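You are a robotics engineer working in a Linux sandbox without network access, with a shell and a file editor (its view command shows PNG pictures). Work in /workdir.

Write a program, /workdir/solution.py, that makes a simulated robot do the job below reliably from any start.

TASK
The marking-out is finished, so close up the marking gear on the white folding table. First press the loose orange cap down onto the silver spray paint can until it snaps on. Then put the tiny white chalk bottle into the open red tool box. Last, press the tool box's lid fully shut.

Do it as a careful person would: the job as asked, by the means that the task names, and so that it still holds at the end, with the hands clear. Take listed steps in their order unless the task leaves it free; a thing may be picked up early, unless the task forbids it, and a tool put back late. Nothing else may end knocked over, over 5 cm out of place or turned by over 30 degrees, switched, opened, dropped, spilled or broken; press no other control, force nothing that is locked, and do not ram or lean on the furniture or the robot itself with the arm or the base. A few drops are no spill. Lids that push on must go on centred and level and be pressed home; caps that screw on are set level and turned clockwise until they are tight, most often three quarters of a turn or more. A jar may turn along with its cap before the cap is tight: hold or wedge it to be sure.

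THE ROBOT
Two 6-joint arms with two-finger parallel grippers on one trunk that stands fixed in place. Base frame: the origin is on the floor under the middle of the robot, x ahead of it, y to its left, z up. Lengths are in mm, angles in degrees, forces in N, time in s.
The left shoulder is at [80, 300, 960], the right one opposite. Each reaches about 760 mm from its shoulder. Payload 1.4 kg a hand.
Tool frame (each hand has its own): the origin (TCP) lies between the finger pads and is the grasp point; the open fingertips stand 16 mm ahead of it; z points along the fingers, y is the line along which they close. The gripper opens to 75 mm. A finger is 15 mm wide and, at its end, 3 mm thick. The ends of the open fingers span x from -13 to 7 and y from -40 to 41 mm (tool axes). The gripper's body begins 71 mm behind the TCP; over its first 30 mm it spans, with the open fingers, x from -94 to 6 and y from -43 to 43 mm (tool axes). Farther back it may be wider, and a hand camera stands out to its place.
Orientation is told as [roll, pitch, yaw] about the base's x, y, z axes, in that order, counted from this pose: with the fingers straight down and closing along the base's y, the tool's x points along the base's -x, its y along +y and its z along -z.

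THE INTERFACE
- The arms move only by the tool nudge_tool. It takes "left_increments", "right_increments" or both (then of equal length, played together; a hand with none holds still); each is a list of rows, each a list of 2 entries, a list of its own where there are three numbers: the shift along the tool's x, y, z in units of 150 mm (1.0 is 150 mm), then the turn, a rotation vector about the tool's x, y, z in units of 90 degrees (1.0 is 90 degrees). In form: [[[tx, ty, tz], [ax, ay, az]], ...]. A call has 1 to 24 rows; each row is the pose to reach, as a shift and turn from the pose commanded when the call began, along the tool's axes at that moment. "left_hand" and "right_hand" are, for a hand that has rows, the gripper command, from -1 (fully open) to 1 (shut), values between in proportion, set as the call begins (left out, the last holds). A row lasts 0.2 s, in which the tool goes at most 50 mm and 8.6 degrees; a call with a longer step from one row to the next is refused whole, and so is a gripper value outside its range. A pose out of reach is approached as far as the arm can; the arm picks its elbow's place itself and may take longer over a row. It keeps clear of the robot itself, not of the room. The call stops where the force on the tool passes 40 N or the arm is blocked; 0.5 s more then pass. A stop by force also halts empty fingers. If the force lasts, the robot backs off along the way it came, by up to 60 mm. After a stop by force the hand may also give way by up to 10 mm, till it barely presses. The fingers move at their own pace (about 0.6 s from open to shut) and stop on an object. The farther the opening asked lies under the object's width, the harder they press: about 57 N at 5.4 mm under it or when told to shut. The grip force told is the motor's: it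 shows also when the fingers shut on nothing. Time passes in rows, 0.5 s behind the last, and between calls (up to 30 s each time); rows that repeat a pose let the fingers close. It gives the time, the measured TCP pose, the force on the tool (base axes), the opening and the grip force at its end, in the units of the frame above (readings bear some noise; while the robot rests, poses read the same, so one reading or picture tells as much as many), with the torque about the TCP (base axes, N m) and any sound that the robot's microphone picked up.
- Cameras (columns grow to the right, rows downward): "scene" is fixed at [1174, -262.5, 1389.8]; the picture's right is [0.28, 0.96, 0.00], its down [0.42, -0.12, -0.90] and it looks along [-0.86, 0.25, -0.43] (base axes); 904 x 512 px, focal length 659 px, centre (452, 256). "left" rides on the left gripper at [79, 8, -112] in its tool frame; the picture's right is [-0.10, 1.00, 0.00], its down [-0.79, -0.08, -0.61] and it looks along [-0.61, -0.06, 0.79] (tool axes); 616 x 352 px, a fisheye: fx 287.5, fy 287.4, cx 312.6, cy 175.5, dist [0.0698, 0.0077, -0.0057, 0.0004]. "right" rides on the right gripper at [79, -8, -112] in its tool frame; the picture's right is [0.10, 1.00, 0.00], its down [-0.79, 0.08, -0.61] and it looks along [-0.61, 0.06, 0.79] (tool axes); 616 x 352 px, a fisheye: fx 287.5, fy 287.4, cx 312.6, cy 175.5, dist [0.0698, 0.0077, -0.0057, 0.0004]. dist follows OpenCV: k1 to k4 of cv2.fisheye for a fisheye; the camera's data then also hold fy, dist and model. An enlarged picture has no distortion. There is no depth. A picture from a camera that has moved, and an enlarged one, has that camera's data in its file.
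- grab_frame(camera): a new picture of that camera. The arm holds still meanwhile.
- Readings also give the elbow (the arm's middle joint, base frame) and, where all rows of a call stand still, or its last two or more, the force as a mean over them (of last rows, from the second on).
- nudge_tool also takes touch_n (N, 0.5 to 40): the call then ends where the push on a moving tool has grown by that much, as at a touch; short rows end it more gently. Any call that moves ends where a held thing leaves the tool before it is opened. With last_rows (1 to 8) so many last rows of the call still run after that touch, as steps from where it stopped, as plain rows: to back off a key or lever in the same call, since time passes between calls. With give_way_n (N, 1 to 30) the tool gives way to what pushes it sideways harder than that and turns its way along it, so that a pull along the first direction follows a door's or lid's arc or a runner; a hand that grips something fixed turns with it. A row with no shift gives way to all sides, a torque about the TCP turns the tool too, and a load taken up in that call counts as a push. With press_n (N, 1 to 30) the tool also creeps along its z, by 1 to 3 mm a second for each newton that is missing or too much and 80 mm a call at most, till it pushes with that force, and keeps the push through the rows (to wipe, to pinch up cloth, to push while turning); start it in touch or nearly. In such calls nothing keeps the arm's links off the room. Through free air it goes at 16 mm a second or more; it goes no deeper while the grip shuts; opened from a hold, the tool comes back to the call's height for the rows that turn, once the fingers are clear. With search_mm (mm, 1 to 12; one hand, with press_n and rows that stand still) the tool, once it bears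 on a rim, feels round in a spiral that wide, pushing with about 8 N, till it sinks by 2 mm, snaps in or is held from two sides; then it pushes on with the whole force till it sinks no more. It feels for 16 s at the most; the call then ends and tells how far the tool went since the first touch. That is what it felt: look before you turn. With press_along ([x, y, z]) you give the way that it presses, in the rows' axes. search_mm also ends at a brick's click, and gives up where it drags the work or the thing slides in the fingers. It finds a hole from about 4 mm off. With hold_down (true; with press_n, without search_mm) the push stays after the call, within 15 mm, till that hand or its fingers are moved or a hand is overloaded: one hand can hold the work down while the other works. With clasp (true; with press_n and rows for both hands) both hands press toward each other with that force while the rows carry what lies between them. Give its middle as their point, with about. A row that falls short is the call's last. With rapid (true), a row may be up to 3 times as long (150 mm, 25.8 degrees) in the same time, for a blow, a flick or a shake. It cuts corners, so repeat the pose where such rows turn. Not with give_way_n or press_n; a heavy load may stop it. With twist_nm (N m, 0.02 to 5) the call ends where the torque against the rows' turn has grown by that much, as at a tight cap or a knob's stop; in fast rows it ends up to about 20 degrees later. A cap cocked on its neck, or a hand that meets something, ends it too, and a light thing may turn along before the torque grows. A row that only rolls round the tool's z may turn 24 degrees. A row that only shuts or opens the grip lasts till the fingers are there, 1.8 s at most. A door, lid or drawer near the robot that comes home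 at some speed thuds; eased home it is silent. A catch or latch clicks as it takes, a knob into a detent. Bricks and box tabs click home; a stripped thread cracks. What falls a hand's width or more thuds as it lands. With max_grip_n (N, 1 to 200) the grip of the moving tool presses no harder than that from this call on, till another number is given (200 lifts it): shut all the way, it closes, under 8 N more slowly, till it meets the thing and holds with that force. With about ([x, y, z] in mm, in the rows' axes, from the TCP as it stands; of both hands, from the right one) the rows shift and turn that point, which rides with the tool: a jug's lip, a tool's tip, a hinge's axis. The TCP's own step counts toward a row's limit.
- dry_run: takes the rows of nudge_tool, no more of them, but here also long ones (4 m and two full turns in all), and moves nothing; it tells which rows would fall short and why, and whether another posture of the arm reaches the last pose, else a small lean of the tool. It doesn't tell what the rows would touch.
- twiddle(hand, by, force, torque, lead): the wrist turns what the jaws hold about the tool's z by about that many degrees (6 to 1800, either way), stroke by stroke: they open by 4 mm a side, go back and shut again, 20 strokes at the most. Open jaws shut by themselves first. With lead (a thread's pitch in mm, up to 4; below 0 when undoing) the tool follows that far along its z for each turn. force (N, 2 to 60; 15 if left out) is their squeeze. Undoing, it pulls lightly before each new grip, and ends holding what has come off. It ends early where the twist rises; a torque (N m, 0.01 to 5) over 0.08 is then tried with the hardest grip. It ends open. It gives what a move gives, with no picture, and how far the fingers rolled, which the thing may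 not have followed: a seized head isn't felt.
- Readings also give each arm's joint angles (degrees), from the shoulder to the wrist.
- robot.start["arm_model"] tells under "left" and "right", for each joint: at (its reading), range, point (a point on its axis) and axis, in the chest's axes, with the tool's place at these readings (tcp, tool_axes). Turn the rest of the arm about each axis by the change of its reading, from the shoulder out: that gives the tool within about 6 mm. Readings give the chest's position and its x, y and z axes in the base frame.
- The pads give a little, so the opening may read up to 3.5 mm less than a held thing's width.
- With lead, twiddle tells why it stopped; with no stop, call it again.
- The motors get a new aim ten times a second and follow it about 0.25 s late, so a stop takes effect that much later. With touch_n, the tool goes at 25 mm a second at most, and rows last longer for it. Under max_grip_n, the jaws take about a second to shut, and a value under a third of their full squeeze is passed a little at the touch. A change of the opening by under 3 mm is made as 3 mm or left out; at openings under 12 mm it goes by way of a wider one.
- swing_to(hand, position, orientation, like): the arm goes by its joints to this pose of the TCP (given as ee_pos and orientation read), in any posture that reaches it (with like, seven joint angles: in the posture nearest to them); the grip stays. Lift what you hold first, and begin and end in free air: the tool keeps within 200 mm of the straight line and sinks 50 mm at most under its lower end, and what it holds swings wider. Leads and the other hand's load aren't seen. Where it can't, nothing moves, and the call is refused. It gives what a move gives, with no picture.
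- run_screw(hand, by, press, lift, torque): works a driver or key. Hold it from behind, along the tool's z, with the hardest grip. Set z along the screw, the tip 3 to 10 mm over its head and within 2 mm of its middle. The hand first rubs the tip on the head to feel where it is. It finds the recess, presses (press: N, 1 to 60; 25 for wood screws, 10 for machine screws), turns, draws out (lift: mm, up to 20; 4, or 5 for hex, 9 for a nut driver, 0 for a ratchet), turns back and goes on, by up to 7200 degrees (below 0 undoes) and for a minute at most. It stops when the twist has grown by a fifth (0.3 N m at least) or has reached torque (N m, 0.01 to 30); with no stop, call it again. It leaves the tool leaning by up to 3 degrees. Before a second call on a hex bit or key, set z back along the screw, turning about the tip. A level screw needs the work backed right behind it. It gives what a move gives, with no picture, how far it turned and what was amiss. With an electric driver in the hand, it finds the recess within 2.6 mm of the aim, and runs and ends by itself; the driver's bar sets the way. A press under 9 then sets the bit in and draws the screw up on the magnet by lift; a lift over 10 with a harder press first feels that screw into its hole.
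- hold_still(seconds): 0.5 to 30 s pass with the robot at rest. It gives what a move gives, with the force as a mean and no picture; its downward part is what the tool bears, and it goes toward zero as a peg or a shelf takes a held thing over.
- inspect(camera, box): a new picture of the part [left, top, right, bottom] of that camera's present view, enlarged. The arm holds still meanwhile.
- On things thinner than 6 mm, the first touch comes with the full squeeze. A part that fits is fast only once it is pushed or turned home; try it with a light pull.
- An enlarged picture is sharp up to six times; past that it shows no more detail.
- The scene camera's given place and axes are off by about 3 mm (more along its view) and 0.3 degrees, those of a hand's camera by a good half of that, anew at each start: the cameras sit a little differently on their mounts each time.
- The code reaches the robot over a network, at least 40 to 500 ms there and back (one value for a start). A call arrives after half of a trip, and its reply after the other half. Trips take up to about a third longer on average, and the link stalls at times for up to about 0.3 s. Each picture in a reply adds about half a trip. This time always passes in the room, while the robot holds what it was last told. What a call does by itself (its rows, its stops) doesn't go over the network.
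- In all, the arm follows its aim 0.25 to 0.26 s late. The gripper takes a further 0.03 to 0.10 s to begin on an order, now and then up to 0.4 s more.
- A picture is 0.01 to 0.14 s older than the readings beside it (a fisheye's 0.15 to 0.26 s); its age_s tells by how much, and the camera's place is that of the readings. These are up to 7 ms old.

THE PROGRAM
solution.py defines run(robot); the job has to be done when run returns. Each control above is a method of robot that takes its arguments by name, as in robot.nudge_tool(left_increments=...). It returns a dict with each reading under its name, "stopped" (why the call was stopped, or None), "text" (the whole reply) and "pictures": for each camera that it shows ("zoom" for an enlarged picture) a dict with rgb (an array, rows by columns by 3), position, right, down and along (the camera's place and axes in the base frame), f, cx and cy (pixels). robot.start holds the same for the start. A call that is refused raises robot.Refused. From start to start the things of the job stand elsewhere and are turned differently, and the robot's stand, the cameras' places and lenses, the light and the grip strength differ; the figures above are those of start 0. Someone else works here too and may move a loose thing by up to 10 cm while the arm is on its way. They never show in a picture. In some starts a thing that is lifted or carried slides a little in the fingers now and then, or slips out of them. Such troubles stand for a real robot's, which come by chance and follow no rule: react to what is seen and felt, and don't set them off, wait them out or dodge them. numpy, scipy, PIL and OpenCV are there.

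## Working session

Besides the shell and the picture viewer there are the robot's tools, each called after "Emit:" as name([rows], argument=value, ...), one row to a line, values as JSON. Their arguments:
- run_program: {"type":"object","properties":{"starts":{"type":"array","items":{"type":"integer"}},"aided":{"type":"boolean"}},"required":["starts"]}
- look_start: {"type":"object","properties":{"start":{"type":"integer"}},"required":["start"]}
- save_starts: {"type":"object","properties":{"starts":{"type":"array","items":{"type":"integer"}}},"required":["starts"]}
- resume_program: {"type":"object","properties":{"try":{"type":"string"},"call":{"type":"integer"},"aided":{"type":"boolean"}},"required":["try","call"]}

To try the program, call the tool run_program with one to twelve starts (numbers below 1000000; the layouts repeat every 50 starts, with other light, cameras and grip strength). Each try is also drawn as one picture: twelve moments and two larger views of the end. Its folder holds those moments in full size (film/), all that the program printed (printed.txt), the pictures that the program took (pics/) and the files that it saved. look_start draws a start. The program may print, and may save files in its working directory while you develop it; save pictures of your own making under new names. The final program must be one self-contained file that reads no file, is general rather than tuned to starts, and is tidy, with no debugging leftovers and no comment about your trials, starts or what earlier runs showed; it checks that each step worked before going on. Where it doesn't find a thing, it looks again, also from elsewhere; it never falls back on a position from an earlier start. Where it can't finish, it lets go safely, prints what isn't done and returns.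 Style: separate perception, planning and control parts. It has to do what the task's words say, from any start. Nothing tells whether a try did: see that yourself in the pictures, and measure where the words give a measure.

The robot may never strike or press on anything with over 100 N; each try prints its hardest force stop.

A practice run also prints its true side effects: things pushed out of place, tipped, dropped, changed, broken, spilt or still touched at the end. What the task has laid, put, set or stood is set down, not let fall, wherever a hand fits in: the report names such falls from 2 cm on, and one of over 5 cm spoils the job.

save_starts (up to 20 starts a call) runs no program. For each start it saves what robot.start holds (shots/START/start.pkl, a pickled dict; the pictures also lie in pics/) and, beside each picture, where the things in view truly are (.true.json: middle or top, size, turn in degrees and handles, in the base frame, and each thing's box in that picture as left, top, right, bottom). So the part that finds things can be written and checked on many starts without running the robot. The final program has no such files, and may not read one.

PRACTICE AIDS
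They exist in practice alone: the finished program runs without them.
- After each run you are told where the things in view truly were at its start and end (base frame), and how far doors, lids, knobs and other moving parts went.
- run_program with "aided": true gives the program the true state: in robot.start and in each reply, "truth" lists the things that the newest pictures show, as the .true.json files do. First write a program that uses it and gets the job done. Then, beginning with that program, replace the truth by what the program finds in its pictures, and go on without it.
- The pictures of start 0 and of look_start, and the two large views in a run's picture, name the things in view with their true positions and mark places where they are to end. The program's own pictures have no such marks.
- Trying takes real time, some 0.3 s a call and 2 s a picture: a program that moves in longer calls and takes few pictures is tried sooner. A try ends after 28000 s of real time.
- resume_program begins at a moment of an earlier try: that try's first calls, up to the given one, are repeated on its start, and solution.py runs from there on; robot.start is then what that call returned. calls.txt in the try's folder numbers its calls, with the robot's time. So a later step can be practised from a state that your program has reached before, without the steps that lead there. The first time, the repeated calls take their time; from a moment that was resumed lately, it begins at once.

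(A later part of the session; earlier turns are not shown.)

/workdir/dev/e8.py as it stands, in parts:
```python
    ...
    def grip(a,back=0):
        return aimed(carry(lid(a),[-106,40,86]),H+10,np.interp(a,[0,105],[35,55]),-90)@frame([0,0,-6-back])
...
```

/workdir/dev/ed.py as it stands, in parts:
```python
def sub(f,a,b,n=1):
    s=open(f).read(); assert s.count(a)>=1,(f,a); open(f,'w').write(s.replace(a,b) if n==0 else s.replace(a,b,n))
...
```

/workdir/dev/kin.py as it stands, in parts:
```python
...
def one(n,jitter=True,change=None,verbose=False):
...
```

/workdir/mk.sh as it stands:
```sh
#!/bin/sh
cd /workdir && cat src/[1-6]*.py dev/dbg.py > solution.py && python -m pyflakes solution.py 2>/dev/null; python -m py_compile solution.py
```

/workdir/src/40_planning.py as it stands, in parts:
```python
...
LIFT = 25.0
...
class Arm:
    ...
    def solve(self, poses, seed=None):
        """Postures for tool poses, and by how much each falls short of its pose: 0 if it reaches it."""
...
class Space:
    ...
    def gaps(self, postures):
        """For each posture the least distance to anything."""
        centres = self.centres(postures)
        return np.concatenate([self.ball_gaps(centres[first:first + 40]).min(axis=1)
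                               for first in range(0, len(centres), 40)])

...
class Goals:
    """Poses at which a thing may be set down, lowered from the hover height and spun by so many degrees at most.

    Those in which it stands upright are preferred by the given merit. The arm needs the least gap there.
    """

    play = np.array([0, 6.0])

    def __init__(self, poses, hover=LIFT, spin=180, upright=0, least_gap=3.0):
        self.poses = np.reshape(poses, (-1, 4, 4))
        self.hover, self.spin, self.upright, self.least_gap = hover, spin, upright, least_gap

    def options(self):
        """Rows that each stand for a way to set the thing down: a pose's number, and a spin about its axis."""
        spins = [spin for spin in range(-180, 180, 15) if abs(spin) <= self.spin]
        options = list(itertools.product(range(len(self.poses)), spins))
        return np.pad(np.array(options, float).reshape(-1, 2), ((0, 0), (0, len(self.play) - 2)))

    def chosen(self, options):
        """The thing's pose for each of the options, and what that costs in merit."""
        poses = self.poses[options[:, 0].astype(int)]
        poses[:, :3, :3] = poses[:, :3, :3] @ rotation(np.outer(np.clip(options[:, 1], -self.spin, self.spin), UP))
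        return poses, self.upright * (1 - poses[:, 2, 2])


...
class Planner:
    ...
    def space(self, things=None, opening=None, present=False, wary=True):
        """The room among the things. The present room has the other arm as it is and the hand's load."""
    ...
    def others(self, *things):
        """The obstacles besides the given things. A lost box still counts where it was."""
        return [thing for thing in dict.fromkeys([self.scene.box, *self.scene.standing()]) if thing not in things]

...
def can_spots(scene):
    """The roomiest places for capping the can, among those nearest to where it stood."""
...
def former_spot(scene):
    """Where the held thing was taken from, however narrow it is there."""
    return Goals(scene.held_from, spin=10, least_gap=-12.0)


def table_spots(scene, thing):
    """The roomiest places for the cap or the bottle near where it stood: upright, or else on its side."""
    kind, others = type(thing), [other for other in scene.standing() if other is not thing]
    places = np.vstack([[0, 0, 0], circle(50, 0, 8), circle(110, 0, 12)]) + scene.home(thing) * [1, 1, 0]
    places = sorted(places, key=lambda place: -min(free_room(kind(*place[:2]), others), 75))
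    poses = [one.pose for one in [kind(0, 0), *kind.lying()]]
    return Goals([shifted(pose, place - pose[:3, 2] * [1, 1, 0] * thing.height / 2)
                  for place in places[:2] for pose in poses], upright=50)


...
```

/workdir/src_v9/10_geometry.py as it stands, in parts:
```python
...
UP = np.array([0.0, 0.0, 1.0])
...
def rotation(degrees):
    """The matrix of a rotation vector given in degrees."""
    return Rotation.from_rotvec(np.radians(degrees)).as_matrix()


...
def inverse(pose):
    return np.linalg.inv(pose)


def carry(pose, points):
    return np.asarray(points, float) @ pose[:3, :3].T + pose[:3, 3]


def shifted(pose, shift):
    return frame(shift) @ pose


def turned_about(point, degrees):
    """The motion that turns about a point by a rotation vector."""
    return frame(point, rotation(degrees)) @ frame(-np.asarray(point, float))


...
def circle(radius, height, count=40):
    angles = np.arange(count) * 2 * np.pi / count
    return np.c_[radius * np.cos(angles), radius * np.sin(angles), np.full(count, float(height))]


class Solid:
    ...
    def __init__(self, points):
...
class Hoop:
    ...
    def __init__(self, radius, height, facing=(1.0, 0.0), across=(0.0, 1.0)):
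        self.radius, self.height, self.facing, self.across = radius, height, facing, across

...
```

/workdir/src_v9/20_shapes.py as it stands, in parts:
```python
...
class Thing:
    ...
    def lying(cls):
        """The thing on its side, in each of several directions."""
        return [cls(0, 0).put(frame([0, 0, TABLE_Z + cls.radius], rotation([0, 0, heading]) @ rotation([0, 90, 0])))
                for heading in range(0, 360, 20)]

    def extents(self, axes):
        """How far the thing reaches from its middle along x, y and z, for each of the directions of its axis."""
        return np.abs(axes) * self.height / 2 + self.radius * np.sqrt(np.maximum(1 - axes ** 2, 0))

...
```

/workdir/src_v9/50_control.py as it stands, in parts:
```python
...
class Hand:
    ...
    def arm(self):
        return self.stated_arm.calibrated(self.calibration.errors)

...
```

```bash
cd /workdir; ./mk.sh; cd dev; (OMP_NUM_THREADS=1 timeout 550 python kin.py 0 1 2 3 4 5 6 7 8 10 11 12 13 14 > /tmp/k1.txt 2>&1 &) ; OMP_NUM_THREADS=1 timeout 550 python kin.py 9 15 16 17 18 19 20 21 22 23 24 25 26 27 28 29 > /tmp/k2.txt 2>&1; sleep 15; cat /tmp/k1.txt /tmp/k2.txt
```

```text
0 30s rows 307 l20/h38 r19/h38 P34(z166,t0) l24/h42 r30/h42 P30(z5,t0) l-231 r34 l34 r37 []
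1 22s rows 335 l18/h38 r26/h38 P26(z166,t0) l23/h42 r21/h42 P24(z5,t0) l-238 r29 l36 r36 []
2 26s rows 150 l14/h145 r16/h145 P-229(z0,t0) P-238(z0,t0) P-229(z0,t0) P-238(z0,t0) P-229(z0,t0) P-238(z0,t0) P-229(z0,t0) P-238(z0,t0) P-229(z0,t0) P-238(z0,t0) P-229(z0,t0) P-238(z0,t0) P-238(z0,t0) P-238(z0,t0) P-238(z0,t0) [] cap_can: the can could not be brought to its place as it was held Stopped: it went wrong too often. Not done: press the cap onto the can; put the chalk bottle into the tool box; press the lid shut; leave the can in its place.
3 13s rows 295 l33/h38 r32/h38 P32(z166,t0) l26/h42 r32/h42 P31(z5,t0) l20 r31 l36 r38 []
4 16s rows 304 l31/h38 r31/h38 P31(z166,t0) l21/h42 r27/h42 P28(z5,t0) l-230 r34 l34 r37 []
5 17s rows 345 l23/h38 r26/h38 P28(z166,t0) l32/h42 r31/h42 P32(z5,t0) l18 r33 l36 r37 []
6 10s rows 290 l30/h38 r31/h38 P32(z166,t0) l28/h42 r30/h42 P30(z5,t0) l22 r31 l36 r38 []
7 11s rows 287 l18/h38 r21/h38 P33(z166,t0) l26/h42 r28/h42 P25(z5,t0) l30 r32 l34 r36 []
8 13s rows 298 l33/h38 r33/h38 P33(z166,t0) l28/h42 r28/h42 P27(z5,t0) l34 r34 l35 r36 []
10 8s rows 290 l33/h38 r31/h38 P33(z166,t0) l26/h42 r33/h42 P32(z5,t0) l-252 r30 l35 r38 []
11 11s rows 318 l34/h38 r32/h38 P32(z166,t0) l28/h42 r28/h42 P27(z5,t0) l34 r34 l35 r36 []
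12 7s rows 284 l29/h38 r29/h38 P30(z166,t0) l25/h42 r32/h42 P32(z5,t0) l-233 r31 l36 r38 []
13 9s rows 321 l32/h38 r32/h38 P32(z166,t0) l32/h42 r31/h42 P33(z5,t0) l32 r33 l35 r37 []
14 25s rows 312 l19/h38 r28/h38 P28(z166,t0) l20/h42 r29/h42 P28(z5,t0) l-228 r33 l32 r37 []
9 64s rows 435 l29/h145 r27/h145 P29(z0,t0) l30/h38 r28/h38 P28(z166,t0) l-200/h42 r-200/h42 l-200/h67 r11/h67 l-200/h67 r15/h67 P14(z15,t2) l-887 r-873 l11 r13 l26 r30 [(3.2, 44, 'r', [609, -161, 852]), (4.6, 43, 'r', [405, -64, 957])]
15 7s rows 300 l25/h38 r26/h38 P29(z166,t0) l22/h42 r28/h42 P30(z5,t0) l-238 r30 l35 r38 []
16 33s rows 284 l32/h38 r33/h38 P32(z166,t0) l20/h42 r28/h42 P27(z5,t0) l23 r32 l32 r36 []
17 11s rows 293 l28/h38 r32/h38 P31(z166,t0) l22/h42 r29/h42 P29(z5,t0) l28 r32 l34 r37 []
18 20s rows 278 l32/h38 r33/h38 P33(z166,t0) l20/h42 r28/h42 P23(z5,t0) l30 r32 l33 r36 []
19 20s rows 326 l32/h38 r28/h38 P34(z166,t0) l29/h42 r28/h42 P28(z5,t0) l-253 r34 l35 r36 []
20 11s rows 276 l25/h38 r25/h38 P32(z166,t0) l23/h42 r31/h42 P31(z5,t0) l21 r32 l34 r38 []
21 12s rows 334 l32/h38 r34/h38 P34(z166,t0) l24/h42 r28/h42 P28(z5,t0) l33 r31 l34 r36 []
22 13s rows 316 l18/h38 r-200/h38 P29(z166,t0) l24/h42 r25/h42 P31(z5,t0) l26 r31 l36 r38 []
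23 6s rows 352 l22/h38 r23/h38 P28(z166,t0) l28/h42 r25/h42 P27(z5,t0) l-232 r31 l36 r38 []
24 5s rows 307 l28/h38 r31/h38 P32(z166,t0) l26/h42 r27/h42 P31(z5,t0) l29 r31 l36 r38 []
25 13s rows 307 l32/h38 r17/h38 P33(z166,t0) l-200/h42 r20/h42 P24(z5,t0) l-278 r30 l33 r36 []
26 11s rows 300 l33/h38 r31/h38 P30(z166,t0) l23/h42 r30/h42 P30(z5,t0) l32 r33 l34 r37 []
27 10s rows 286 l30/h38 r30/h38 P30(z166,t0) l21/h42 r29/h42 P29(z5,t0) l-239 r33 l36 r37 []
28 21s rows 301 l20/h38 r29/h38 P28(z166,t0) l25/h42 r30/h42 P30(z5,t0) l-229 r34 l34 r37 []
29 26s rows 294 l16/h38 r20/h38 P29(z166,t0) l21/h42 r29/h42 P28(z5,t0) l27 r33 l33 r36 []
```

```bash
cd /workdir; cat devlib.py | head -30; cat dev/rev3.py
```

```text
import glob,pickle,json,os,sys
_src=''.join(open(f).read() for f in sorted(glob.glob('/workdir/src/[1-6]*.py')))
exec(compile(_src,'src','exec'),globals())
np.set_printoptions(precision=1,suppress=True,linewidth=170)
def tool_of(o,h): return frame(o[h+'_ee_pos'],Rotation.from_euler('xyz',o[h+'_orientation'],degrees=True).as_matrix()@FINGERS_DOWN)
def true_things(T):
    out={}
    for n,C in (('marking paint cap',Cap),('marking paint can',Can),('chalk bottle',Bottle)):
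        if n in T: out[C.name]=C(*T[n]['centre'][:2])
    if 'tool box' in T:
        t=T['tool box'];out['tool box']=ToolBox(*t['centre'][:2],t['yaw']+90)
    return out
def load_start(s):
    d=pickle.load(open(f'/workdir/shots/{s}/start.pkl','rb'));T={}
    for c in ('scene','left','right'):
        for t in json.load(open(f'/workdir/shots/{s}/pics/000_{c}.true.json'))['things']: T.setdefault(t['name'],t)
    return d,true_things(T)
def draw(view,things,k=1.5,others=(),gamma=.8,text=''):
    im=cv2.resize(np.clip(255*(view.image/255)**gamma,0,255).astype(np.uint8),None,fx=k,fy=k,interpolation=cv2.INTER_CUBIC)
    for t in things:
        c=Contour(view,t,[*things,*others])
        if len(c)<1: continue
        o,s=c.match(view,2)
        for u,oo,ss in zip(c.pixels,o,s):
            cv2.circle(im,tuple(np.round(((u+.5)*k-.5)*8).astype(int).tolist()),7,(0,255,0) if ss>3 and abs(oo)<1.2 else (255,0,255),-1,cv2.LINE_AA,3)
    cv2.putText(im,text,(4,16),0,.5,(255,255,0),1)
    return im
def sheet(ims,cols,path='/workdir/view/a.png'):
    h=max(i.shape[0] for i in ims);w=max(i.shape[1] for i in ims)
    ims=[np.pad(i,((0,h-i.shape[0]),(0,w-i.shape[1]),(0,0))) for i in ims];ims+=[ims[0]*0]*(-len(ims)%cols)
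import sys; sys.path.insert(0,'/workdir'); sys.path.insert(0,'/workdir/dev')
from kin import *
def ch(T,rng):
    T['tool box'].state[:3]+=rng.uniform(-1,1,3)*[10,10,5]
    T['bottle'].state[:2]+=rng.uniform(-1,1,2)*10
for n in map(int,sys.argv[1:]): one(n,change=ch)
```

```bash
cd /workdir; sed -i "s#sorted(glob.glob('/workdir/src/\[1-6\]\*.py'))#sorted(glob.glob('/workdir/'+os.environ.get('SRC','src')+'/[1-6]*.py'))#" devlib.py; head -3 devlib.py; cd dev; (SRC=src_v8 OMP_NUM_THREADS=1 timeout 550 python kin.py 2 52 102 152 > /tmp/k1.txt 2>&1 &) ; SRC=src_v9 OMP_NUM_THREADS=1 timeout 550 python kin.py 2 52 102 152 > /tmp/k2.txt 2>&1; sleep 20; cut -c1-500 /tmp/k1.txt; echo;  cut -c1-500 /tmp/k2.txt
```

```text
import glob,pickle,json,os,sys
_src=''.join(open(f).read() for f in sorted(glob.glob('/workdir/'+os.environ.get('SRC','src')+'/[1-6]*.py')))
exec(compile(_src,'src','exec'),globals())
2 15s rows 150 l14/h145 r16/h145 P-229(z0,t0) P-238(z0,t0) P-229(z0,t0) P-238(z0,t0) P-229(z0,t0) P-238(z0,t0) P-229(z0,t0) P-238(z0,t0) P-229(z0,t0) P-238(z0,t0) P-229(z0,t0) P-238(z0,t0) P-238(z0,t0) P-238(z0,t0) P-238(z0,t0) [] cap_can: the can could not be brought to its place as it was held Stopped: it went wrong too often. Not done: press the cap onto the can; put the chalk bottle into the tool box; press the lid shut; leave the can in its place.
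52 42s rows 563 l14/h145 r16/h145 P19(z0,t0) l16/h38 r25/h38 P24(z166,t0) l10/h42 r-200/h42 l12/h67 r-200/h67 l14/h67 r1/h67 P19(z17,t22) l-784 r-805 l20 r25 l32 r33 l29/h145 r33/h145 P32(z0,t0) [(4.9, 39, 'l', [327, -102, 834]), (10.8, 42, 'l', [537, 15, 850])]
102 47s rows 577 l14/h145 r16/h145 P16(z0,t0) l16/h38 r25/h38 P11(z166,t0) l10/h42 r-200/h42 l12/h67 r-200/h67 l14/h67 r1/h67 P18(z18,t23) l-784 r-805 l20 r25 l32 r33 l29/h145 r33/h145 P33(z0,t0) [(5.1, 39, 'l', [327, -102, 834]), (14.4, 41, 'l', [555, 13, 852])]
152 40s rows 571 l14/h145 r16/h145 P21(z0,t0) l16/h38 r25/h38 P21(z166,t0) l10/h42 r-200/h42 l12/h67 r-200/h67 l14/h67 r1/h67 P18(z17,t20) l-784 r-805 l20 r25 l32 r33 l29/h145 r33/h145 P33(z0,t0) [(4.6, 39, 'l', [327, -102, 834]), (9.5, 42, 'l', [545, 12, 851])]

2 13s rows 150 l14/h145 r16/h145 P-229(z0,t0) P-238(z0,t0) P-229(z0,t0) P-238(z0,t0) P-229(z0,t0) P-238(z0,t0) P-229(z0,t0) P-238(z0,t0) P-229(z0,t0) P-238(z0,t0) P-229(z0,t0) P-238(z0,t0) P-238(z0,t0) P-238(z0,t0) P-238(z0,t0) [] cap_can: the can could not be brought to its place as it was held Stopped: it went wrong too often. Not done: press the cap onto the can; put the chalk bottle into the tool box; press the lid shut; leave the can in its place.
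52 38s rows 563 l14/h145 r16/h145 P19(z0,t0) l16/h38 r25/h38 P24(z166,t0) l10/h42 r-200/h42 l12/h67 r-200/h67 l14/h67 r1/h67 P19(z17,t22) l-784 r-805 l20 r25 l32 r33 l29/h145 r33/h145 P32(z0,t0) [(4.5, 39, 'l', [327, -102, 834]), (11.7, 42, 'l', [537, 15, 850])]
102 52s rows 577 l14/h145 r16/h145 P16(z0,t0) l16/h38 r25/h38 P11(z166,t0) l10/h42 r-200/h42 l12/h67 r-200/h67 l14/h67 r1/h67 P18(z18,t23) l-784 r-805 l20 r25 l32 r33 l29/h145 r33/h145 P33(z0,t0) [(5.5, 39, 'l', [327, -102, 834]), (14.8, 41, 'l', [555, 13, 852])]
152 39s rows 571 l14/h145 r16/h145 P21(z0,t0) l16/h38 r25/h38 P21(z166,t0) l10/h42 r-200/h42 l12/h67 r-200/h67 l14/h67 r1/h67 P18(z17,t20) l-784 r-805 l20 r25 l32 r33 l29/h145 r33/h145 P33(z0,t0) [(3.8, 39, 'l', [327, -102, 834]), (10.9, 42, 'l', [545, 12, 851])]
```

```bash
cd /workdir/dev; cat > dbg2.py <<'E'
import sys; sys.path.insert(0,'/workdir'); sys.path.insert(0,'/workdir/dev')
from kin import *
job=one(2)
hand=job.carrier; sc=job.scene; pl=job.planners[hand]
print(hand.side, hand.posture, hand.arm.limits.T, hand.grasp, sc.held_from, sc.box.state, sep='\n')
pose=sc.held_from@inverse(hand.grasp)
q,m=hand.arm.solve(pose); print(q,m)
q,m=hand.arm.solve(pose,hand.posture); print(q,m)
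sp=pl.space(pl.others(sc.held),hand.grip.opening); print(sp.gaps(q), pl.by_readings.gaps(q))
for g in can_spots(sc).poses:
    pose=g@inverse(hand.grasp); q,m=hand.arm.solve(pose); print(g[:3,3],q,m,sp.gaps(q))
E
OMP_NUM_THREADS=1 python dbg2.py | cut -c1-300
```

```text
2 28s rows 150 l14/h145 r16/h145 P-229(z0,t0) P-238(z0,t0) P-229(z0,t0) P-238(z0,t0) P-229(z0,t0) P-238(z0,t0) P-229(z0,t0) P-238(z0,t0) P-229(z0,t0) P-238(z0,t0) P-229(z0,t0) P-238(z0,t0) P-238(z0,t0) P-238(z0,t0) P-238(z0,t0) [] cap_can: the can could not be brought to its place as it was held Sto
right
[-14.2 -29.3 108.7  72.3  75.  -25.4]
[[-141.  -81.   24.  -81.   19. -111.]
 [ 166.  111.  168.   81.  161.  111.]]
[[ -0.1  -0.   -1.  143.4]
 [ -0.7   0.7   0.   -0.7]
 [  0.7   0.7  -0.1  25. ]
 [  0.    0.    0.    1. ]]
[[  1.   0.   0. 345.]
 [  0.   1.   0.  56.]
 [  0.   0.   1. 740.]
 [  0.   0.   0.   1.]]
[568. -98. 181. 105.]
[[ 56.1  28.8 151.4 -81.  103.3   2. ]] [19.6]
[[ 56.1  28.8 151.4 -81.  103.3   2. ]] [19.6]
[13.] [34.7]
[316.3 125.3 740. ] [[ 67.1  33.  139.7 -78.3 114.2   2.8]] [0.] [-3.1]
```

```bash
cd /workdir; cat src/50_control.py; grep -n "held_from" src/*.py; grep -n "def measure_held" -A28 src/30_perception.py
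```

```text
# =============================================================================================
# Control
# =============================================================================================

class Trouble(Exception):
    """A step did not go as planned."""


class Link:
    """The robot, with its latest readings and all the sounds heard so far."""

    def __init__(self, robot):
        self.robot, self.readings, self.sounds = robot, robot.start, ""

    def call(self, name, **arguments):
        try:
            reply = getattr(self.robot, name)(**arguments)
        except self.robot.Refused as refusal:
            raise Trouble(f"{name} was refused: {refusal}") from None
        if "left_ee_pos" in reply:
            self.readings = reply
        self.sounds += str(reply.get("heard") or "")
        return reply

    def picture(self, camera):
        return self.call("grab_frame", camera=camera)["pictures"][camera]


class Hand:
    """One arm. Its poses are true ones: the readings corrected by what its camera has shown of their errors."""

    STILL = [[0, 0, 0], [0, 0, 0]]
    MOST_ROWS = 24

    def __init__(self, link, side):
        start = link.robot.start
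        self.link, self.side = link, side
        self.stated_arm = Arm(start["arm_model"][side], frame(start["chest position"], np.array(start["chest axes"]).T))
        self.calibration = Calibration([1.0, 1.0, 1.0, 2.5, 2.0, 4.0, 8, 8, 8], [0.2, 0.2, 0.2, 0.5, 0.5, 0.7, 1, 1, 1])
        self.command = self.stated_pose
        self.grasp = self.grip = None
        self.load, self.shunned = 0.0, []
        self.first_pose, self.last_posture = self.pose, self.posture
        self.first_view = self.view(start["pictures"][side])

    def reading(self, name):
        return self.link.readings[f"{self.side}_{name}"]

    @property
    def arm(self):
        return self.stated_arm.calibrated(self.calibration.errors)

    @property
    def misplacement(self):
        """The motion from the stated to the true tool pose."""
        return self.arm.poses(self.posture)[0] @ inverse(self.stated_arm.poses(self.posture)[0])

    def commands(self, poses, force, lever=(0, 0, 0)):
        """What to command for true poses at which the hand pushes with a force at a point of the tool frame."""
        poses = np.asarray(poses)
        postures = self.arm.solve(poses)[0]
        strained = postures + self.arm.give(postures, poses[:, :3, :3] @ lever + poses[:, :3, 3], force)
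        return self.stated_arm.poses(strained) @ inverse(self.arm.poses(postures)) @ poses

    @property
    def stated_pose(self):
        angles = Rotation.from_euler("xyz", self.reading("orientation"), degrees=True)
        return frame(self.reading("ee_pos"), angles.as_matrix() @ FINGERS_DOWN)

    @property
    def pose(self):
        return self.misplacement @ self.stated_pose

    @property
    def posture(self):
        return np.array(self.reading("joint angles"))[self.stated_arm.moving]

    @property
    def opening(self):
        return self.reading("grip_width")

    def trouble(self, what, pose=None):
        """A trouble to raise. Later plans keep away from the pose at which it came."""
        self.shunned.append(self.pose if pose is None else pose)
        return Trouble(f"the {self.side} hand {what}")

    def view(self, picture=None, balls=np.zeros((0, 4))):
        """A view from the hand's camera, whose place is the less sure the more the joints have turned meanwhile."""
        picture = picture or self.link.picture(self.side)
        self.calibration.loosen(min(np.abs(self.posture - self.last_posture).max() / 10, 4))
        pose, self.last_posture = self.pose, self.posture
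        return View(picture, self.calibration, self.misplacement, pose[:3, 3], self.arm.modes(self.posture),
                    [(pose, solid) for solid in gripper_solids(self.opening)], balls)

    def nudge(self, rows, **options):
        return self.link.call("nudge_tool", **{f"{self.side}_increments": rows}, **options)

    def steer(self, commands, step):
        """Lead the commanded pose through poses at step mm a row. Raises Trouble if the arm stops early."""
        way = [self.command, *commands]
        spans = np.array([apart(one, other) for one, other in zip(way, way[1:])])
        ends = np.r_[0, np.cumsum(np.maximum(spans[:, 0] / step, spans[:, 1] / min(7.0, step / 2)) + 1e-6)]
        count = int(np.ceil(ends[-1]))
        places = np.interp(np.arange(1, count + 1) * ends[-1] / count, ends, np.arange(len(way))) - 1e-9
        targets = np.array([between(way[int(p)], way[int(p) + 1], p % 1) for p in places])
        for first in range(0, count, self.MOST_ROWS):
            batch = targets[first:first + self.MOST_ROWS]
            rows = [[(s[:3, 3] / 150).tolist(), (rotation_vector(s[:3, :3]) / 90).tolist()]
                    for s in inverse(self.command) @ batch]
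            reply = self.nudge(rows)
            stopped = reply["stopped"] or ("out of reach" if "out of reach" in reply["text"] else None)
            self.command = self.stated_pose if stopped else batch[-1]
            if stopped:
                raise self.trouble(f"was stopped: {stopped}")

    def follow(self, poses, step=30.0):
        self.steer(self.commands(poses, self.load * UP), step)

    def settle(self, target, within=1.0, tries=4):
        """Work off what the joints' friction leaves between the hand and its target."""
        for _ in range(tries):
            across, upright = np.split(np.abs(target[:3, 3] - self.pose[:3, 3]), [2])
            if max(np.linalg.norm(across), upright[0] / 2, apart(self.pose, target)[1] / 1.5) < within:
                return
            if apart(self.command, self.commands([self.pose], self.load * UP)[0])[0] > 42:
                self.follow([self.pose], 15.0)
                raise self.trouble("is held up by something")
            self.steer([self.command @ between(np.eye(4), inverse(self.pose) @ target, 0.8)], 15.0)

    def go(self, target, step=8.0):
        self.follow([target], step)
        self.settle(target)

    def press(self, pose, lever, sound, least, most):
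        """Push straight down at a point of the tool frame, ever harder, up to the most force.

        The push ends once the sound has come and the least force is reached, or if the arm stops, or sinks with
        nothing under it. Returns whether the sound was heard.
        """
        aim = pose.copy()
        with contextlib.suppress(Trouble):
            for force in np.arange(2.0, most + 1, 3.0):
                self.steer(self.commands([aim], -force * UP, lever), 12.0)
                aim[:2, 3] += 0.7 * (pose[:2, 3] - self.pose[:2, 3])
                DBG("press", force, self.pose[:3, 3] - pose[:3, 3], self.link.sounds)
                if (sound in self.link.sounds and force >= least) or self.pose[2, 3] < pose[2, 3] - 9:
                    break
        self.follow([raised(pose, self.pose[2, 3] - pose[2, 3])], 8.0)
        return sound in self.link.sounds

    def set_opening(self, opening, force=200):
        command = float(np.clip(1 - 2 * opening / FULL_OPENING, -1, 1))
        self.nudge([self.STILL], max_grip_n=force, **{f"{self.side}_hand": command})


src/30_perception.py:387:        self.held = self.held_from = None
src/30_perception.py:399:        self.held, self.held_from = thing, thing.pose
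src/40_planning.py:307:        box, found = scene.box, copy.copy(thing).put(scene.held_from) if thing is scene.held else thing
src/40_planning.py:609:    return Goals(scene.held_from, spin=10, least_gap=-12.0)
528:    def measure_held(self, own, views):
529-        """Fit the held thing, which may have slid in the fingers, in its hand's view, and then in all views.
530-
531-        Returns whether its hand's view shows it clearly.
532-        """
533-        fits = [copy.deepcopy(self.held) for _ in range(3)]
534-        for thing, reaches in zip(fits, (NARROW, WIDE[2:], (36, 28) + WIDE)):
535-            adjust([own], [thing], {thing: HELD_DOUBT}, reaches=reaches)
536-        best = max(fits, key=lambda thing: evidence(own, thing)[0])
537-        DBG("held", self.held, best, [own], self)
538-        found, in_sight = evidence(own, best)
539-        if in_sight < 0.45 or found < LEAST_CLEARNESS * in_sight:
540-            return False
541-        self.held.state = best.state
542-        doubts = {self.held: HELD_DOUBT, **self.doubts(views, 3.0)}
543-        adjust(views, [*self.standing(), self.held], doubts, reaches=WIDE[2:])
544-        DBG("joint", self.held, self.held, views, self)
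545-        return True
546-
547-
548-def working_window(view, scene):
549-    """The part of a picture, as left, top, right and bottom, that shows the box and the table before it."""
550-    low, high = scene.zone()
551-    corners = lattice((low[0], high[0], 2), (low[1], high[1] - 100, 2), (TABLE_Z, TABLE_Z + CAN_HEIGHT, 2))
552-    links = scene.box.links()
553-    corners = np.vstack([corners, *(carry(links[link], solid.corners) for link, solid in scene.box.hulls)])
554-    pixels = view.pixels(corners)
555-    return np.clip([pixels.min(axis=0) - 12, pixels.max(axis=0) + 12], 0, view.size).astype(int).ravel().tolist()
556-
```

```bash
cd /workdir; sed -n 1,175p src/20_shapes.py; sed -n 380,430p src/30_perception.py
```

```text
# =============================================================================================
# Shapes of the things and of the robot
# =============================================================================================

TABLE_Z = 740.0
CAP_RADIUS, CAP_HEIGHT = 33.0, 56.0
CAN_RADIUS, CAN_SHOULDER, CAN_HEIGHT = 33.0, 166.5, 205.0
BOTTLE_RADIUS, BOTTLE_HEIGHT = 17.0, 75.0
BOX_HALF_DEPTH, BOX_HALF_WIDTH, BOX_HEIGHT, BOX_FLOOR = 104.0, 200.0, 123.0, 5.0
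HINGE = np.array([106.0, 0.0, 124.0])
LID_LENGTH, LID_DEPTH, LID_OPEN = 210.0, 57.0, 105.0
HANDLE = np.array([-106.0, 0.0, 71.0])
FULL_OPENING = 75.0
FINGERTIP = np.array([6.0, 0.0, 16.0])

# A tint weighs red, green and blue so that the sum falls outward across an edge; ANY takes every edge.
ANY = np.zeros(3)
ORANGE = np.array([0.75, -0.15, -0.6])
RED = np.array([0.8, -0.5, -0.3])
BLUE = np.array([-0.9, -0.1, 0.5])
DARK = np.array([-0.33, -0.34, -0.33])


def looks_orange(red, green, blue):
    return (red > 1.5 * green) & (red > 2.3 * blue + 10) & (green - blue > 0.08 * red)


def looks_red(red, green, blue):
    return (red > 1.7 * np.maximum(green, blue) + 8) & (green - blue < 0.1 * red)


def looks_dark_or_red(red, green, blue):
    return (red + green + blue < 220) | looks_red(red, green, blue)


def lattice(*spans):
    return np.array(list(itertools.product(*(np.linspace(*span) for span in spans))))


def rounded_plate(low, high, half_width, radius, height):
    """Points round a rectangle with rounded corners."""
    return np.vstack([circle(radius, height, 16) + [x, y, 0] for x in (low + radius, high - radius)
                      for y in (radius - half_width, half_width - radius)])


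def tray(low, high, half_width, base, rim, wall=5.0):
    """The bottom and four walls of an open box."""
    along, across, upward = (low, high), (-half_width, half_width), (base, rim)
    return [Solid.block(along, across, (base, base + wall * np.sign(rim - base))),
            Solid.block((low, low + wall), across, upward), Solid.block((high - wall, high), across, upward),
            Solid.block(along, (-half_width, wall - half_width), upward),
            Solid.block(along, (half_width - wall, half_width), upward)]


class Thing:
    """A lathed thing. Its state is its foot's place and its tilt (a rotation vector about x and y).

    Marks are the edges that a camera sees of it, as (link, Solid or Hoop, tint), and patches its colours,
    as (link, inner points, colour test). Hulls are what the arm must avoid. Clearness is how well views
    have shown it lately.
    """

    name, marks, patches, hulls = "", [], [], []
    radius = height = weight = clearness = 0.0

    def __init__(self, x, y):
        self.state = np.array([x, y, TABLE_Z, 0.0, 0.0])

    def links(self, state=None):
        state = self.state if state is None else state
        return [frame(state[:3], rotation([state[3], state[4], 0]))]

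    @property
    def expected(self):
        return self.state.copy()

    @property
    def pose(self):
        return self.links()[0]

    @property
    def foot(self):
        return self.pose[:3, 3]

    @property
    def axis(self):
        return self.pose[:3, 2]

    @property
    def middle(self):
        return self.foot + self.axis * self.height / 2

    @property
    def on_its_side(self):
        return abs(self.axis[2]) < 0.7

    @property
    def upright(self):
        return self.axis[2] >= 0.7

    @property
    def perched(self):
        return self.foot[2] > TABLE_Z + CAN_SHOULDER / 2

    @property
    def freedom(self):
        """How far a fit may move each part of the state of a thing that rests on the table or on the can."""
        tilt = 10.0 * (self.on_its_side or self.perched)
        return np.array([15.0, 15.0, 10.0 * self.perched, tilt, tilt])

    def put(self, pose):
        swing = np.cross(UP, pose[:3, 2])
        tilt = unit(swing + [1e-9, 0, 0]) * np.degrees(np.arctan2(np.linalg.norm(swing), pose[2, 2]))
        self.state = np.r_[pose[:3, 3], tilt[:2]]
        return self

    @classmethod
    def lying(cls):
        """The thing on its side, in each of several directions."""
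        return [cls(0, 0).put(frame([0, 0, TABLE_Z + cls.radius], rotation([0, 0, heading]) @ rotation([0, 90, 0])))
                for heading in range(0, 360, 20)]

    def extents(self, axes):
        """How far the thing reaches from its middle along x, y and z, for each of the directions of its axis."""
        return np.abs(axes) * self.height / 2 + self.radius * np.sqrt(np.maximum(1 - axes ** 2, 0))

    def skin(self, pose):
        """Balls (x, y, z, radius) round the inside of the thing's skin, with the thing at a pose."""
        radius, corners = 8.0, self.hulls[0][1].corners
        heights = np.unique(corners[:, 2])
        widths = [corners[corners[:, 2] == z, 0].max() for z in heights]
        rings = [circle(max(np.interp(z, heights, widths) - radius, 0), z, 12)
                 for z in np.linspace(radius, self.height - radius, 3 + int(self.height / 50))]
        return np.c_[carry(pose, np.vstack(rings)), np.full(12 * len(rings), radius)]

    def room(self, pose, others):
        """The least distance from the thing at a pose to the other things."""
        balls = self.skin(pose)
        return min((((carry(inverse(place), balls[:, :3]) @ solid.planes[:, :3].T + solid.planes[:, 3]).max(axis=1)
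                     - balls[:, 3]).min() for other in others for place, solid in other.obstacles()), default=np.inf)

    def screens(self):
        links = self.links()
        return [(links[link], shape) for link, shape, _ in self.marks if isinstance(shape, Solid)]

    def obstacles(self):
        links = self.links()
        return [(links[link], solid) for link, solid in self.hulls]


class Cap(Thing):
    name, radius, height = "cap", CAP_RADIUS, CAP_HEIGHT
    marks = [(0, Solid.lathed((radius, 0), (radius, height - 1), (radius - 1, height), count=60), ORANGE)]
    patches = [(0, np.vstack([circle(radius - 8, 8, 6), circle(radius - 8, height - 8, 6)]), looks_orange)]
    hulls = [(0, Solid.lathed((radius + 0.5, 0), (radius + 0.5, height), count=16))]


class Can(Thing):
    name, radius, height, weight = "can", CAN_RADIUS, CAN_HEIGHT, 4.0
    marks = [(0, Solid.lathed((radius, 0), (radius, CAN_SHOULDER), count=60), ANY),
             (0, Solid.lathed((27.5, CAN_SHOULDER), (11.5, 190.5)), ANY),
             (0, Solid.lathed((6, 190.5), (6, height), count=20), ANY),
             (0, Hoop(radius, CAN_SHOULDER), ANY),
             (0, Hoop(27.5, CAN_SHOULDER, facing=(0.8, 0.6), across=(1, 0)), ANY),
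             (0, Hoop(11.5, 190.5, facing=(0.8, 0.6), across=(1, 0)), ANY),
             (0, Hoop(radius, 53.0), ORANGE),
             (0, Hoop(radius, 50.0, across=(0, -1)), ORANGE)]
    hulls = [(0, Solid.lathed((radius + 0.5, 0), (radius + 0.5, CAN_SHOULDER), (7, height), count=16))]


class CappedCan(Can):
    height = CAN_SHOULDER + CAP_HEIGHT - 2
    marks = [Can.marks[0], *Can.marks[-2:],
             (0, Solid.lathed((CAP_RADIUS, CAN_SHOULDER), (CAP_RADIUS, height - 1), (CAP_RADIUS - 1, height), count=60),
              ORANGE)]

class Scene:
    """What is known of the things, kept up to date from views. Lost ones are not where they were last seen."""

    def __init__(self):
        self.box, self.cap, self.can, self.bottle = self.things = ToolBox(0, 0, 0), Cap(0, 0), Can(0, 0), Bottle(0, 0)
        self.lost, self.fallen = set(self.things), set()
        self.held = self.held_from = None
        self.homes = {}

    def join_cap_and_can(self):
        self.can = CappedCan(*self.can.foot[:2])
        self.things = self.box, self.can, self.bottle

    def forget(self, *things):
        self.things = tuple(thing for thing in self.things if thing not in things)
        self.lost.difference_update(things)

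    def take(self, thing):
        self.held, self.held_from = thing, thing.pose
        self.homes.setdefault(thing.name, thing.foot)
        self.fallen.discard(thing)

    def lose(self, thing):
        self.lost.add(thing)
        self.fallen.add(thing)

    def home(self, thing):
        """Where a thing stood before the robot first took it."""
        return self.homes.get(thing.name, thing.foot)

    def standing(self):
        return [thing for thing in self.things if thing not in self.lost and thing is not self.held]

    def carried(self):
        return [] if self.held is None else [self.held]

    def zone(self):
        """The part of the table where the small things may be; wider if one may have rolled away."""
        x, y = self.box.state[:2]
        side = BOX_HALF_WIDTH + 200 * bool(self.fallen)
        return np.array([165.0, y - side - 60]), np.array([x + BOX_HALF_DEPTH, y + side + 220])

    def sightings(self, thing, views):
        """For each view the evidence for a thing, and the share of it that should be in sight."""
        return np.array([evidence(view, thing, self.standing() + self.carried()) for view in views])

    def accept(self, thing, found, views):
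        """Take over what a search has found, if the views together bear it out."""
        DBG("found", thing, found, views, self)
        shown, in_sight = self.sightings(found, views).sum(axis=0) if found else (0, 0)
```

```bash
cd /workdir; cat dev/ed.py; grep -n "def turned_about" -A5 src/10_geometry.py; python - <<'E'
import sys; sys.path.insert(0,'dev')
from ed import *
sub(L,'''    Those in which it stands upright are preferred by the given merit. The arm needs the least gap there.
''','''    Each of them has its cost in merit. The arm needs the least gap there.
''')
sub(L,'''    def __init__(self, poses, hover=LIFT, spin=180, upright=0, least_gap=3.0):
        self.poses = np.reshape(poses, (-1, 4, 4))
        self.hover, self.spin, self.upright, self.least_gap = hover, spin, upright, least_gap
''','''    def __init__(self, poses, hover=LIFT, spin=180, costs=0.0, least_gap=3.0):
        self.poses = np.reshape(poses, (-1, 4, 4))
        self.costs = np.broadcast_to(costs, len(self.poses))
        self.hover, self.spin, self.least_gap = hover, spin, least_gap
''')
sub(L,'''        poses = self.poses[options[:, 0].astype(int)]
        poses[:, :3, :3] = poses[:, :3, :3] @ rotation(np.outer(np.clip(options[:, 1], -self.spin, self.spin), UP))
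        return poses, self.upright * (1 - poses[:, 2, 2])
''','''        numbers = options[:, 0].astype(int)
        poses = self.poses[numbers]
        poses[:, :3, :3] = poses[:, :3, :3] @ rotation(np.outer(np.clip(options[:, 1], -self.spin, self.spin), UP))
        return poses, self.costs[numbers]
''')
sub(L,'''    """Where the held thing was taken from, however narrow it is there."""
    return Goals(scene.held_from, spin=10, least_gap=-12.0)
''','''    """Where the held thing was taken from, however narrow it is there; if need be leaning, so that it rocks back."""
    thing, leans = scene.held, np.vstack([[0, 0, 0], circle(4, 0, 8), circle(8, 0, 8), circle(12, 0, 8)])
    middle = carry(scene.held_from, UP * thing.height / 2)
    poses = np.array([turned_about(middle, lean) @ scene.held_from for lean in leans])
    heights = thing.extents(poses[:, :3, 2])[:, 2]
    poses[:, 2, 3] += heights - heights[0]
    return Goals(poses, spin=10, costs=3 * np.linalg.norm(leans, axis=1), least_gap=-12.0)
''')
sub(L,'''    poses = [one.pose for one in [kind(0, 0), *kind.lying()]]
    return Goals([shifted(pose, place - pose[:3, 2] * [1, 1, 0] * thing.height / 2)
                  for place in places[:2] for pose in poses], upright=50)
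''','''    poses = np.array([shifted(one.pose, place - one.axis * [1, 1, 0] * thing.height / 2)
                      for place in places[:2] for one in [kind(0, 0), *kind.lying()]])
    return Goals(poses, costs=50 * (1 - poses[:, 2, 2]))
''')
E
./mk.sh; cd dev;  OMP_NUM_THREADS=1 python kin.py 2 | cut -c1-700
```

```text
def sub(f,a,b,n=1):
    s=open(f).read(); assert s.count(a)>=1,(f,a); open(f,'w').write(s.replace(a,b) if n==0 else s.replace(a,b,n))
G='/workdir/src/10_geometry.py';S='/workdir/src/20_shapes.py';P='/workdir/src/30_perception.py';J='/workdir/src/60_job.py';C='/workdir/src/50_control.py';L='/workdir/src/40_planning.py'
59:def turned_about(point, degrees):
60-    """The motion that turns about a point by a rotation vector."""
61-    return frame(point, rotation(degrees)) @ frame(-np.asarray(point, float))
62-
63-
64-def apart(one, other):
2 285s rows 2267 l14/h145 r16/h145 P-229(z0,t0) P-0(z2,t4) l-200/h145 r-200/h145 l12/h38 r12/h38 P13(z0,t0) l-200/h145 r-200/h145 l33/h38 r34/h38 P34(z0,t0) l-200/h145 r-200/h145 l33/h38 r34/h38 P34(z0,t0) l-200/h145 r-200/h145 l33/h38 r34/h38 P34(z0,t0) l-200/h145 r-200/h145 l33/h38 r34/h38 P34(z0,t0) l-200/h145 r-200/h145 l33/h38 r34/h38 P34(z [] cap_can: the can could not be brought to its place as it was held cap_can: there is no way to bring the cap onto the can Stopped: it went wrong too often. Not done: press the cap onto the can; put the chalk bottle into the tool box; press the lid shut; leave the can in its place.
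```

```bash
cd /workdir; sed -n 430,527p src/30_perception.py; sed -n 175,245p src/20_shapes.py
```

```text
        shown, in_sight = self.sightings(found, views).sum(axis=0) if found else (0, 0)
        if shown > CLEAR_FIND * max(in_sight, 1.2):
            thing.state, thing.clearness = found.state, shown / in_sight
            self.lost.discard(thing)
            self.align(views, 5.0)

    def search(self, thing, views, guesses, zone):
        """Search a zone for a lost thing in any of the guessed attitudes."""
        self.accept(thing, find(guesses, views, views, zone, self.standing()), views)

    def seek_box(self, views):
        """Search the first view, which is the fixed camera's, for the box in any heading."""
        guesses = [ToolBox(0, 0, heading, self.box.angle) for heading in range(0, 360, 12)]
        self.accept(self.box, find(guesses, views[:1], views, BOX_ZONE, self.standing(), 3.0, 14, WIDE), views)

    def seek(self, thing, views):
        """Search the table for a lost thing. One that has fallen may lie on its side, the cap also on the can."""
        if thing is self.box:
            self.seek_box(views)
            return
        if thing is self.cap and thing in self.fallen:
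            tilts = np.vstack([[0, 0, 0], circle(25, 0, 6)])
            guesses = [Cap(0, 0).put(frame((TABLE_Z + CAN_SHOULDER + 8) * UP, rotation(tilt))) for tilt in tilts]
            self.search(thing, views, guesses, (self.can.foot[:2] - 25, self.can.foot[:2] + 25))
        if thing in self.lost:
            guesses = [type(thing)(0, 0), *(thing.lying() if thing in self.fallen else [])]
            self.search(thing, views, guesses, self.zone())

    def orient_cap(self, views):
        """Tell the cap's open end from its closed one, which its outline does not."""
        cap, things = self.cap, self.standing()
        votes = [hollowness(view, cap, CAP_HEIGHT, things) - hollowness(view, cap, 0, things) for view in views]
        DBG("hollow", np.round(votes, 2).tolist())
        if cap in things and sum(votes) > 0:
            cap.put(cap.pose @ frame(CAP_HEIGHT * UP, rotation([180, 0, 0])))

    def doubts(self, views, play):
        """Freedom for the views, and of about play mm for the standing things."""
        return {**{thing: variances(thing.freedom * play / 15) for thing in self.standing()},
                **{view: view.doubt for view in views}}

    def align(self, views, play):
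        """Fit the views to the standing things, and then both together."""
        for view in views if self.standing() else ():
            register(view, self.standing(), self.carried())
        if self.standing():
            adjust(views, self.standing(), self.doubts(views, play), self.carried())

    def update(self, views, play):
        """Align new views, and check that they show each thing in its place. Returns those that are not there."""
        places = {thing: thing.foot for thing in self.standing()}
        self.align(views, play)
        for thing in places:
            self.check(thing, views)
        return [thing for thing, place in places.items()
                if thing in self.lost or np.linalg.norm(thing.foot - place) > 12]

    def check(self, thing, views):
        """Seek a thing anew if a near view plainly lacks it, or if the near views show it less clearly than before."""
        DBG("check", thing, thing, views, self)
        shown, in_sight = self.sightings(thing, views).T
        near = np.array([view.focal[0] * (thing.height + 2 * thing.radius) > 62 * np.linalg.norm(thing.foot - view.eye)
                         for view in views])
        lacking = np.any(near & (in_sight > 0.5) & (shown < 0.5 * LEAST_CLEARNESS * in_sight))
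        clearness = shown @ near / (in_sight @ near) if in_sight @ near > 0.8 else thing.clearness
        faded, thing.clearness = clearness < 0.8 * thing.clearness, max(clearness, 0.9 * thing.clearness)
        if lacking or faded:
            self.seek_nearby(thing, views, not lacking or np.any(shown > LEAST_CLEARNESS * np.maximum(in_sight, 0.4)))

    def seek_nearby(self, thing, views, seen):
        """Seek a thing anew round its place. If it may still be there, another place must be clearly better."""
        merit, place = support(views, self.standing(), self.carried()), thing.foot[:2]
        states = {body: body.state.copy() for body in [*views, *self.standing()]}
        self.lost.add(thing)
        for view in views:
            view.state = view.expected.copy()
        self.align(views, 0.0)
        if thing is self.box:
            self.seek_box(views)
        else:
            self.search(thing, views, [thing], (place - 120, place + 120))
        if seen and (thing in self.lost or support(views, self.standing(), self.carried()) < merit + 0.15):
            self.lost.discard(thing)
            for body, state in states.items():
                body.state = state
        if thing in self.lost and thing is not self.box:
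            self.lose(thing)

    def measure_lid(self, views):
        """Find the lid's angle anew."""
        def shown(angle):
            self.box.angle = angle
            return sum(evidence(view, self.box)[0] for view in views)

        self.box.angle = max(np.linspace(0, LID_OPEN, 36), key=shown)
        adjust(views, self.standing(), {**self.doubts(views, 0), self.box: variances([6, 6, 2, 6])}, reaches=WIDE[2:])
        DBG("lid", self.box.state)

              ORANGE)]
    patches = [(link, points + CAN_SHOULDER * UP, test) for link, points, test in Cap.patches]
    hulls = [(0, Solid.lathed((CAN_RADIUS + 0.5, 0), (CAN_RADIUS + 0.5, height), count=16))]


class Bottle(Thing):
    name, radius, height = "bottle", BOTTLE_RADIUS, BOTTLE_HEIGHT
    marks = [(0, Solid.lathed((15, 0), (radius, 2.5), (radius, 49), (15.5, 54), (11, 58.5), count=30), ANY),
             (0, Solid.lathed((11, 59), (11, 74), (10, height), count=24), ANY),
             (0, Hoop(radius, 39.5), BLUE),
             (0, Hoop(radius, 27.0, across=(0, -1)), BLUE)]
    hulls = [(0, Solid.lathed((radius, 0), (radius, 52), (11, height), count=12))]


class ToolBox(Thing):
    """Its state is x, y, the heading from its front toward its hinge, and the lid's angle."""

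    name, height = "tool box", BOX_HEIGHT + LID_LENGTH
    freedom = np.array([20.0, 20.0, 8.0, 0])
    marks = [(0, Solid(np.vstack([rounded_plate(inset - BOX_HALF_DEPTH, BOX_HALF_DEPTH - inset,
                                                BOX_HALF_WIDTH - inset, 12, z)
                                  for inset, z in ((4, 0), (1, 5), (1, BOX_HEIGHT))])), DARK),
             (1, Solid(np.vstack([rounded_plate(inset - LID_LENGTH, -2 - inset, BOX_HALF_WIDTH - inset, 12, z)
                                  for inset, z in ((0, 0), (1, LID_DEPTH - 10), (4, LID_DEPTH - 3),
                                                   (11, LID_DEPTH))])), RED)]
    patches = [(0, lattice((-85, 85, 2), (-180, 180, 5), (20, 100, 2)), looks_dark_or_red),
               (1, lattice((-190, -25, 4), (-180, 180, 7), (10, 45, 2)), looks_red)]
    hulls = ([(0, solid) for solid in tray(-BOX_HALF_DEPTH, BOX_HALF_DEPTH, BOX_HALF_WIDTH, 0, BOX_HEIGHT)]
             + [(0, Solid.block((-BOX_HALF_DEPTH - 7, -BOX_HALF_DEPTH), (-160, 160), (0, BOX_HEIGHT)))]
             + [(1, solid) for solid in tray(-LID_LENGTH, -2, BOX_HALF_WIDTH, LID_DEPTH, 0)]
             + [(1, Solid.block((-LID_LENGTH - 10, -LID_LENGTH), (-135, 135), (-8, 35))),
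                (1, Solid([(HANDLE[0] + x, side * y, z) for x in (-11, 11) for side in (-1, 1)
                           for y, z in ((85, LID_DEPTH), (65, HANDLE[2] + 6))]))])

    def __init__(self, x, y, heading=0.0, angle=LID_OPEN):
        self.state = np.array([x, y, heading, angle], float)

    @property
    def angle(self):
        return self.state[3]

    @angle.setter
    def angle(self, angle):
        self.state[3] = angle

    def contains(self, thing):
        x, y, _ = carry(inverse(self.pose), thing.middle)
        return abs(x) < BOX_HALF_DEPTH and abs(y) < BOX_HALF_WIDTH

    def links(self, state=None):
        x, y, heading, angle = self.state if state is None else state
        body = frame([x, y, TABLE_Z], rotation([0, 0, heading]))
        return [body, body @ frame(HINGE, rotation([0, angle, 0]))]


def finger_corners(opening):
    """Both fingers as convex pieces in the tool frame: the blade and the shelf that carries it."""
    blade = np.array([(6, 0, 16), (-8, 0, 16), (6, 3, 16), (-8, 3, 16),
                      (7, 0, -55), (7, 24, -55), (-62, 0, -48), (-62, 22, -55)], float)
    shelf = np.array([(x, y, z) for x, z in ((7, -55), (7, -72), (-94, -57), (-94, -72), (-55, -45))
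                      for y in (0, 24)], float)
    return [(piece + [0, opening / 2, 0]) * [1, side, 1] for side in (-1, 1) for piece in (blade, shelf)]


def gripper_solids(opening):
    return [Solid(piece) for piece in finger_corners(opening)] + [
        Solid.block((-94, 7), (-43, 43), (-100, -60)), Solid.block((-75, -13), (-31, 31), (-275, -100)),
        Solid.block((-143, -75), (-32, 32), (-203, -134))]
```

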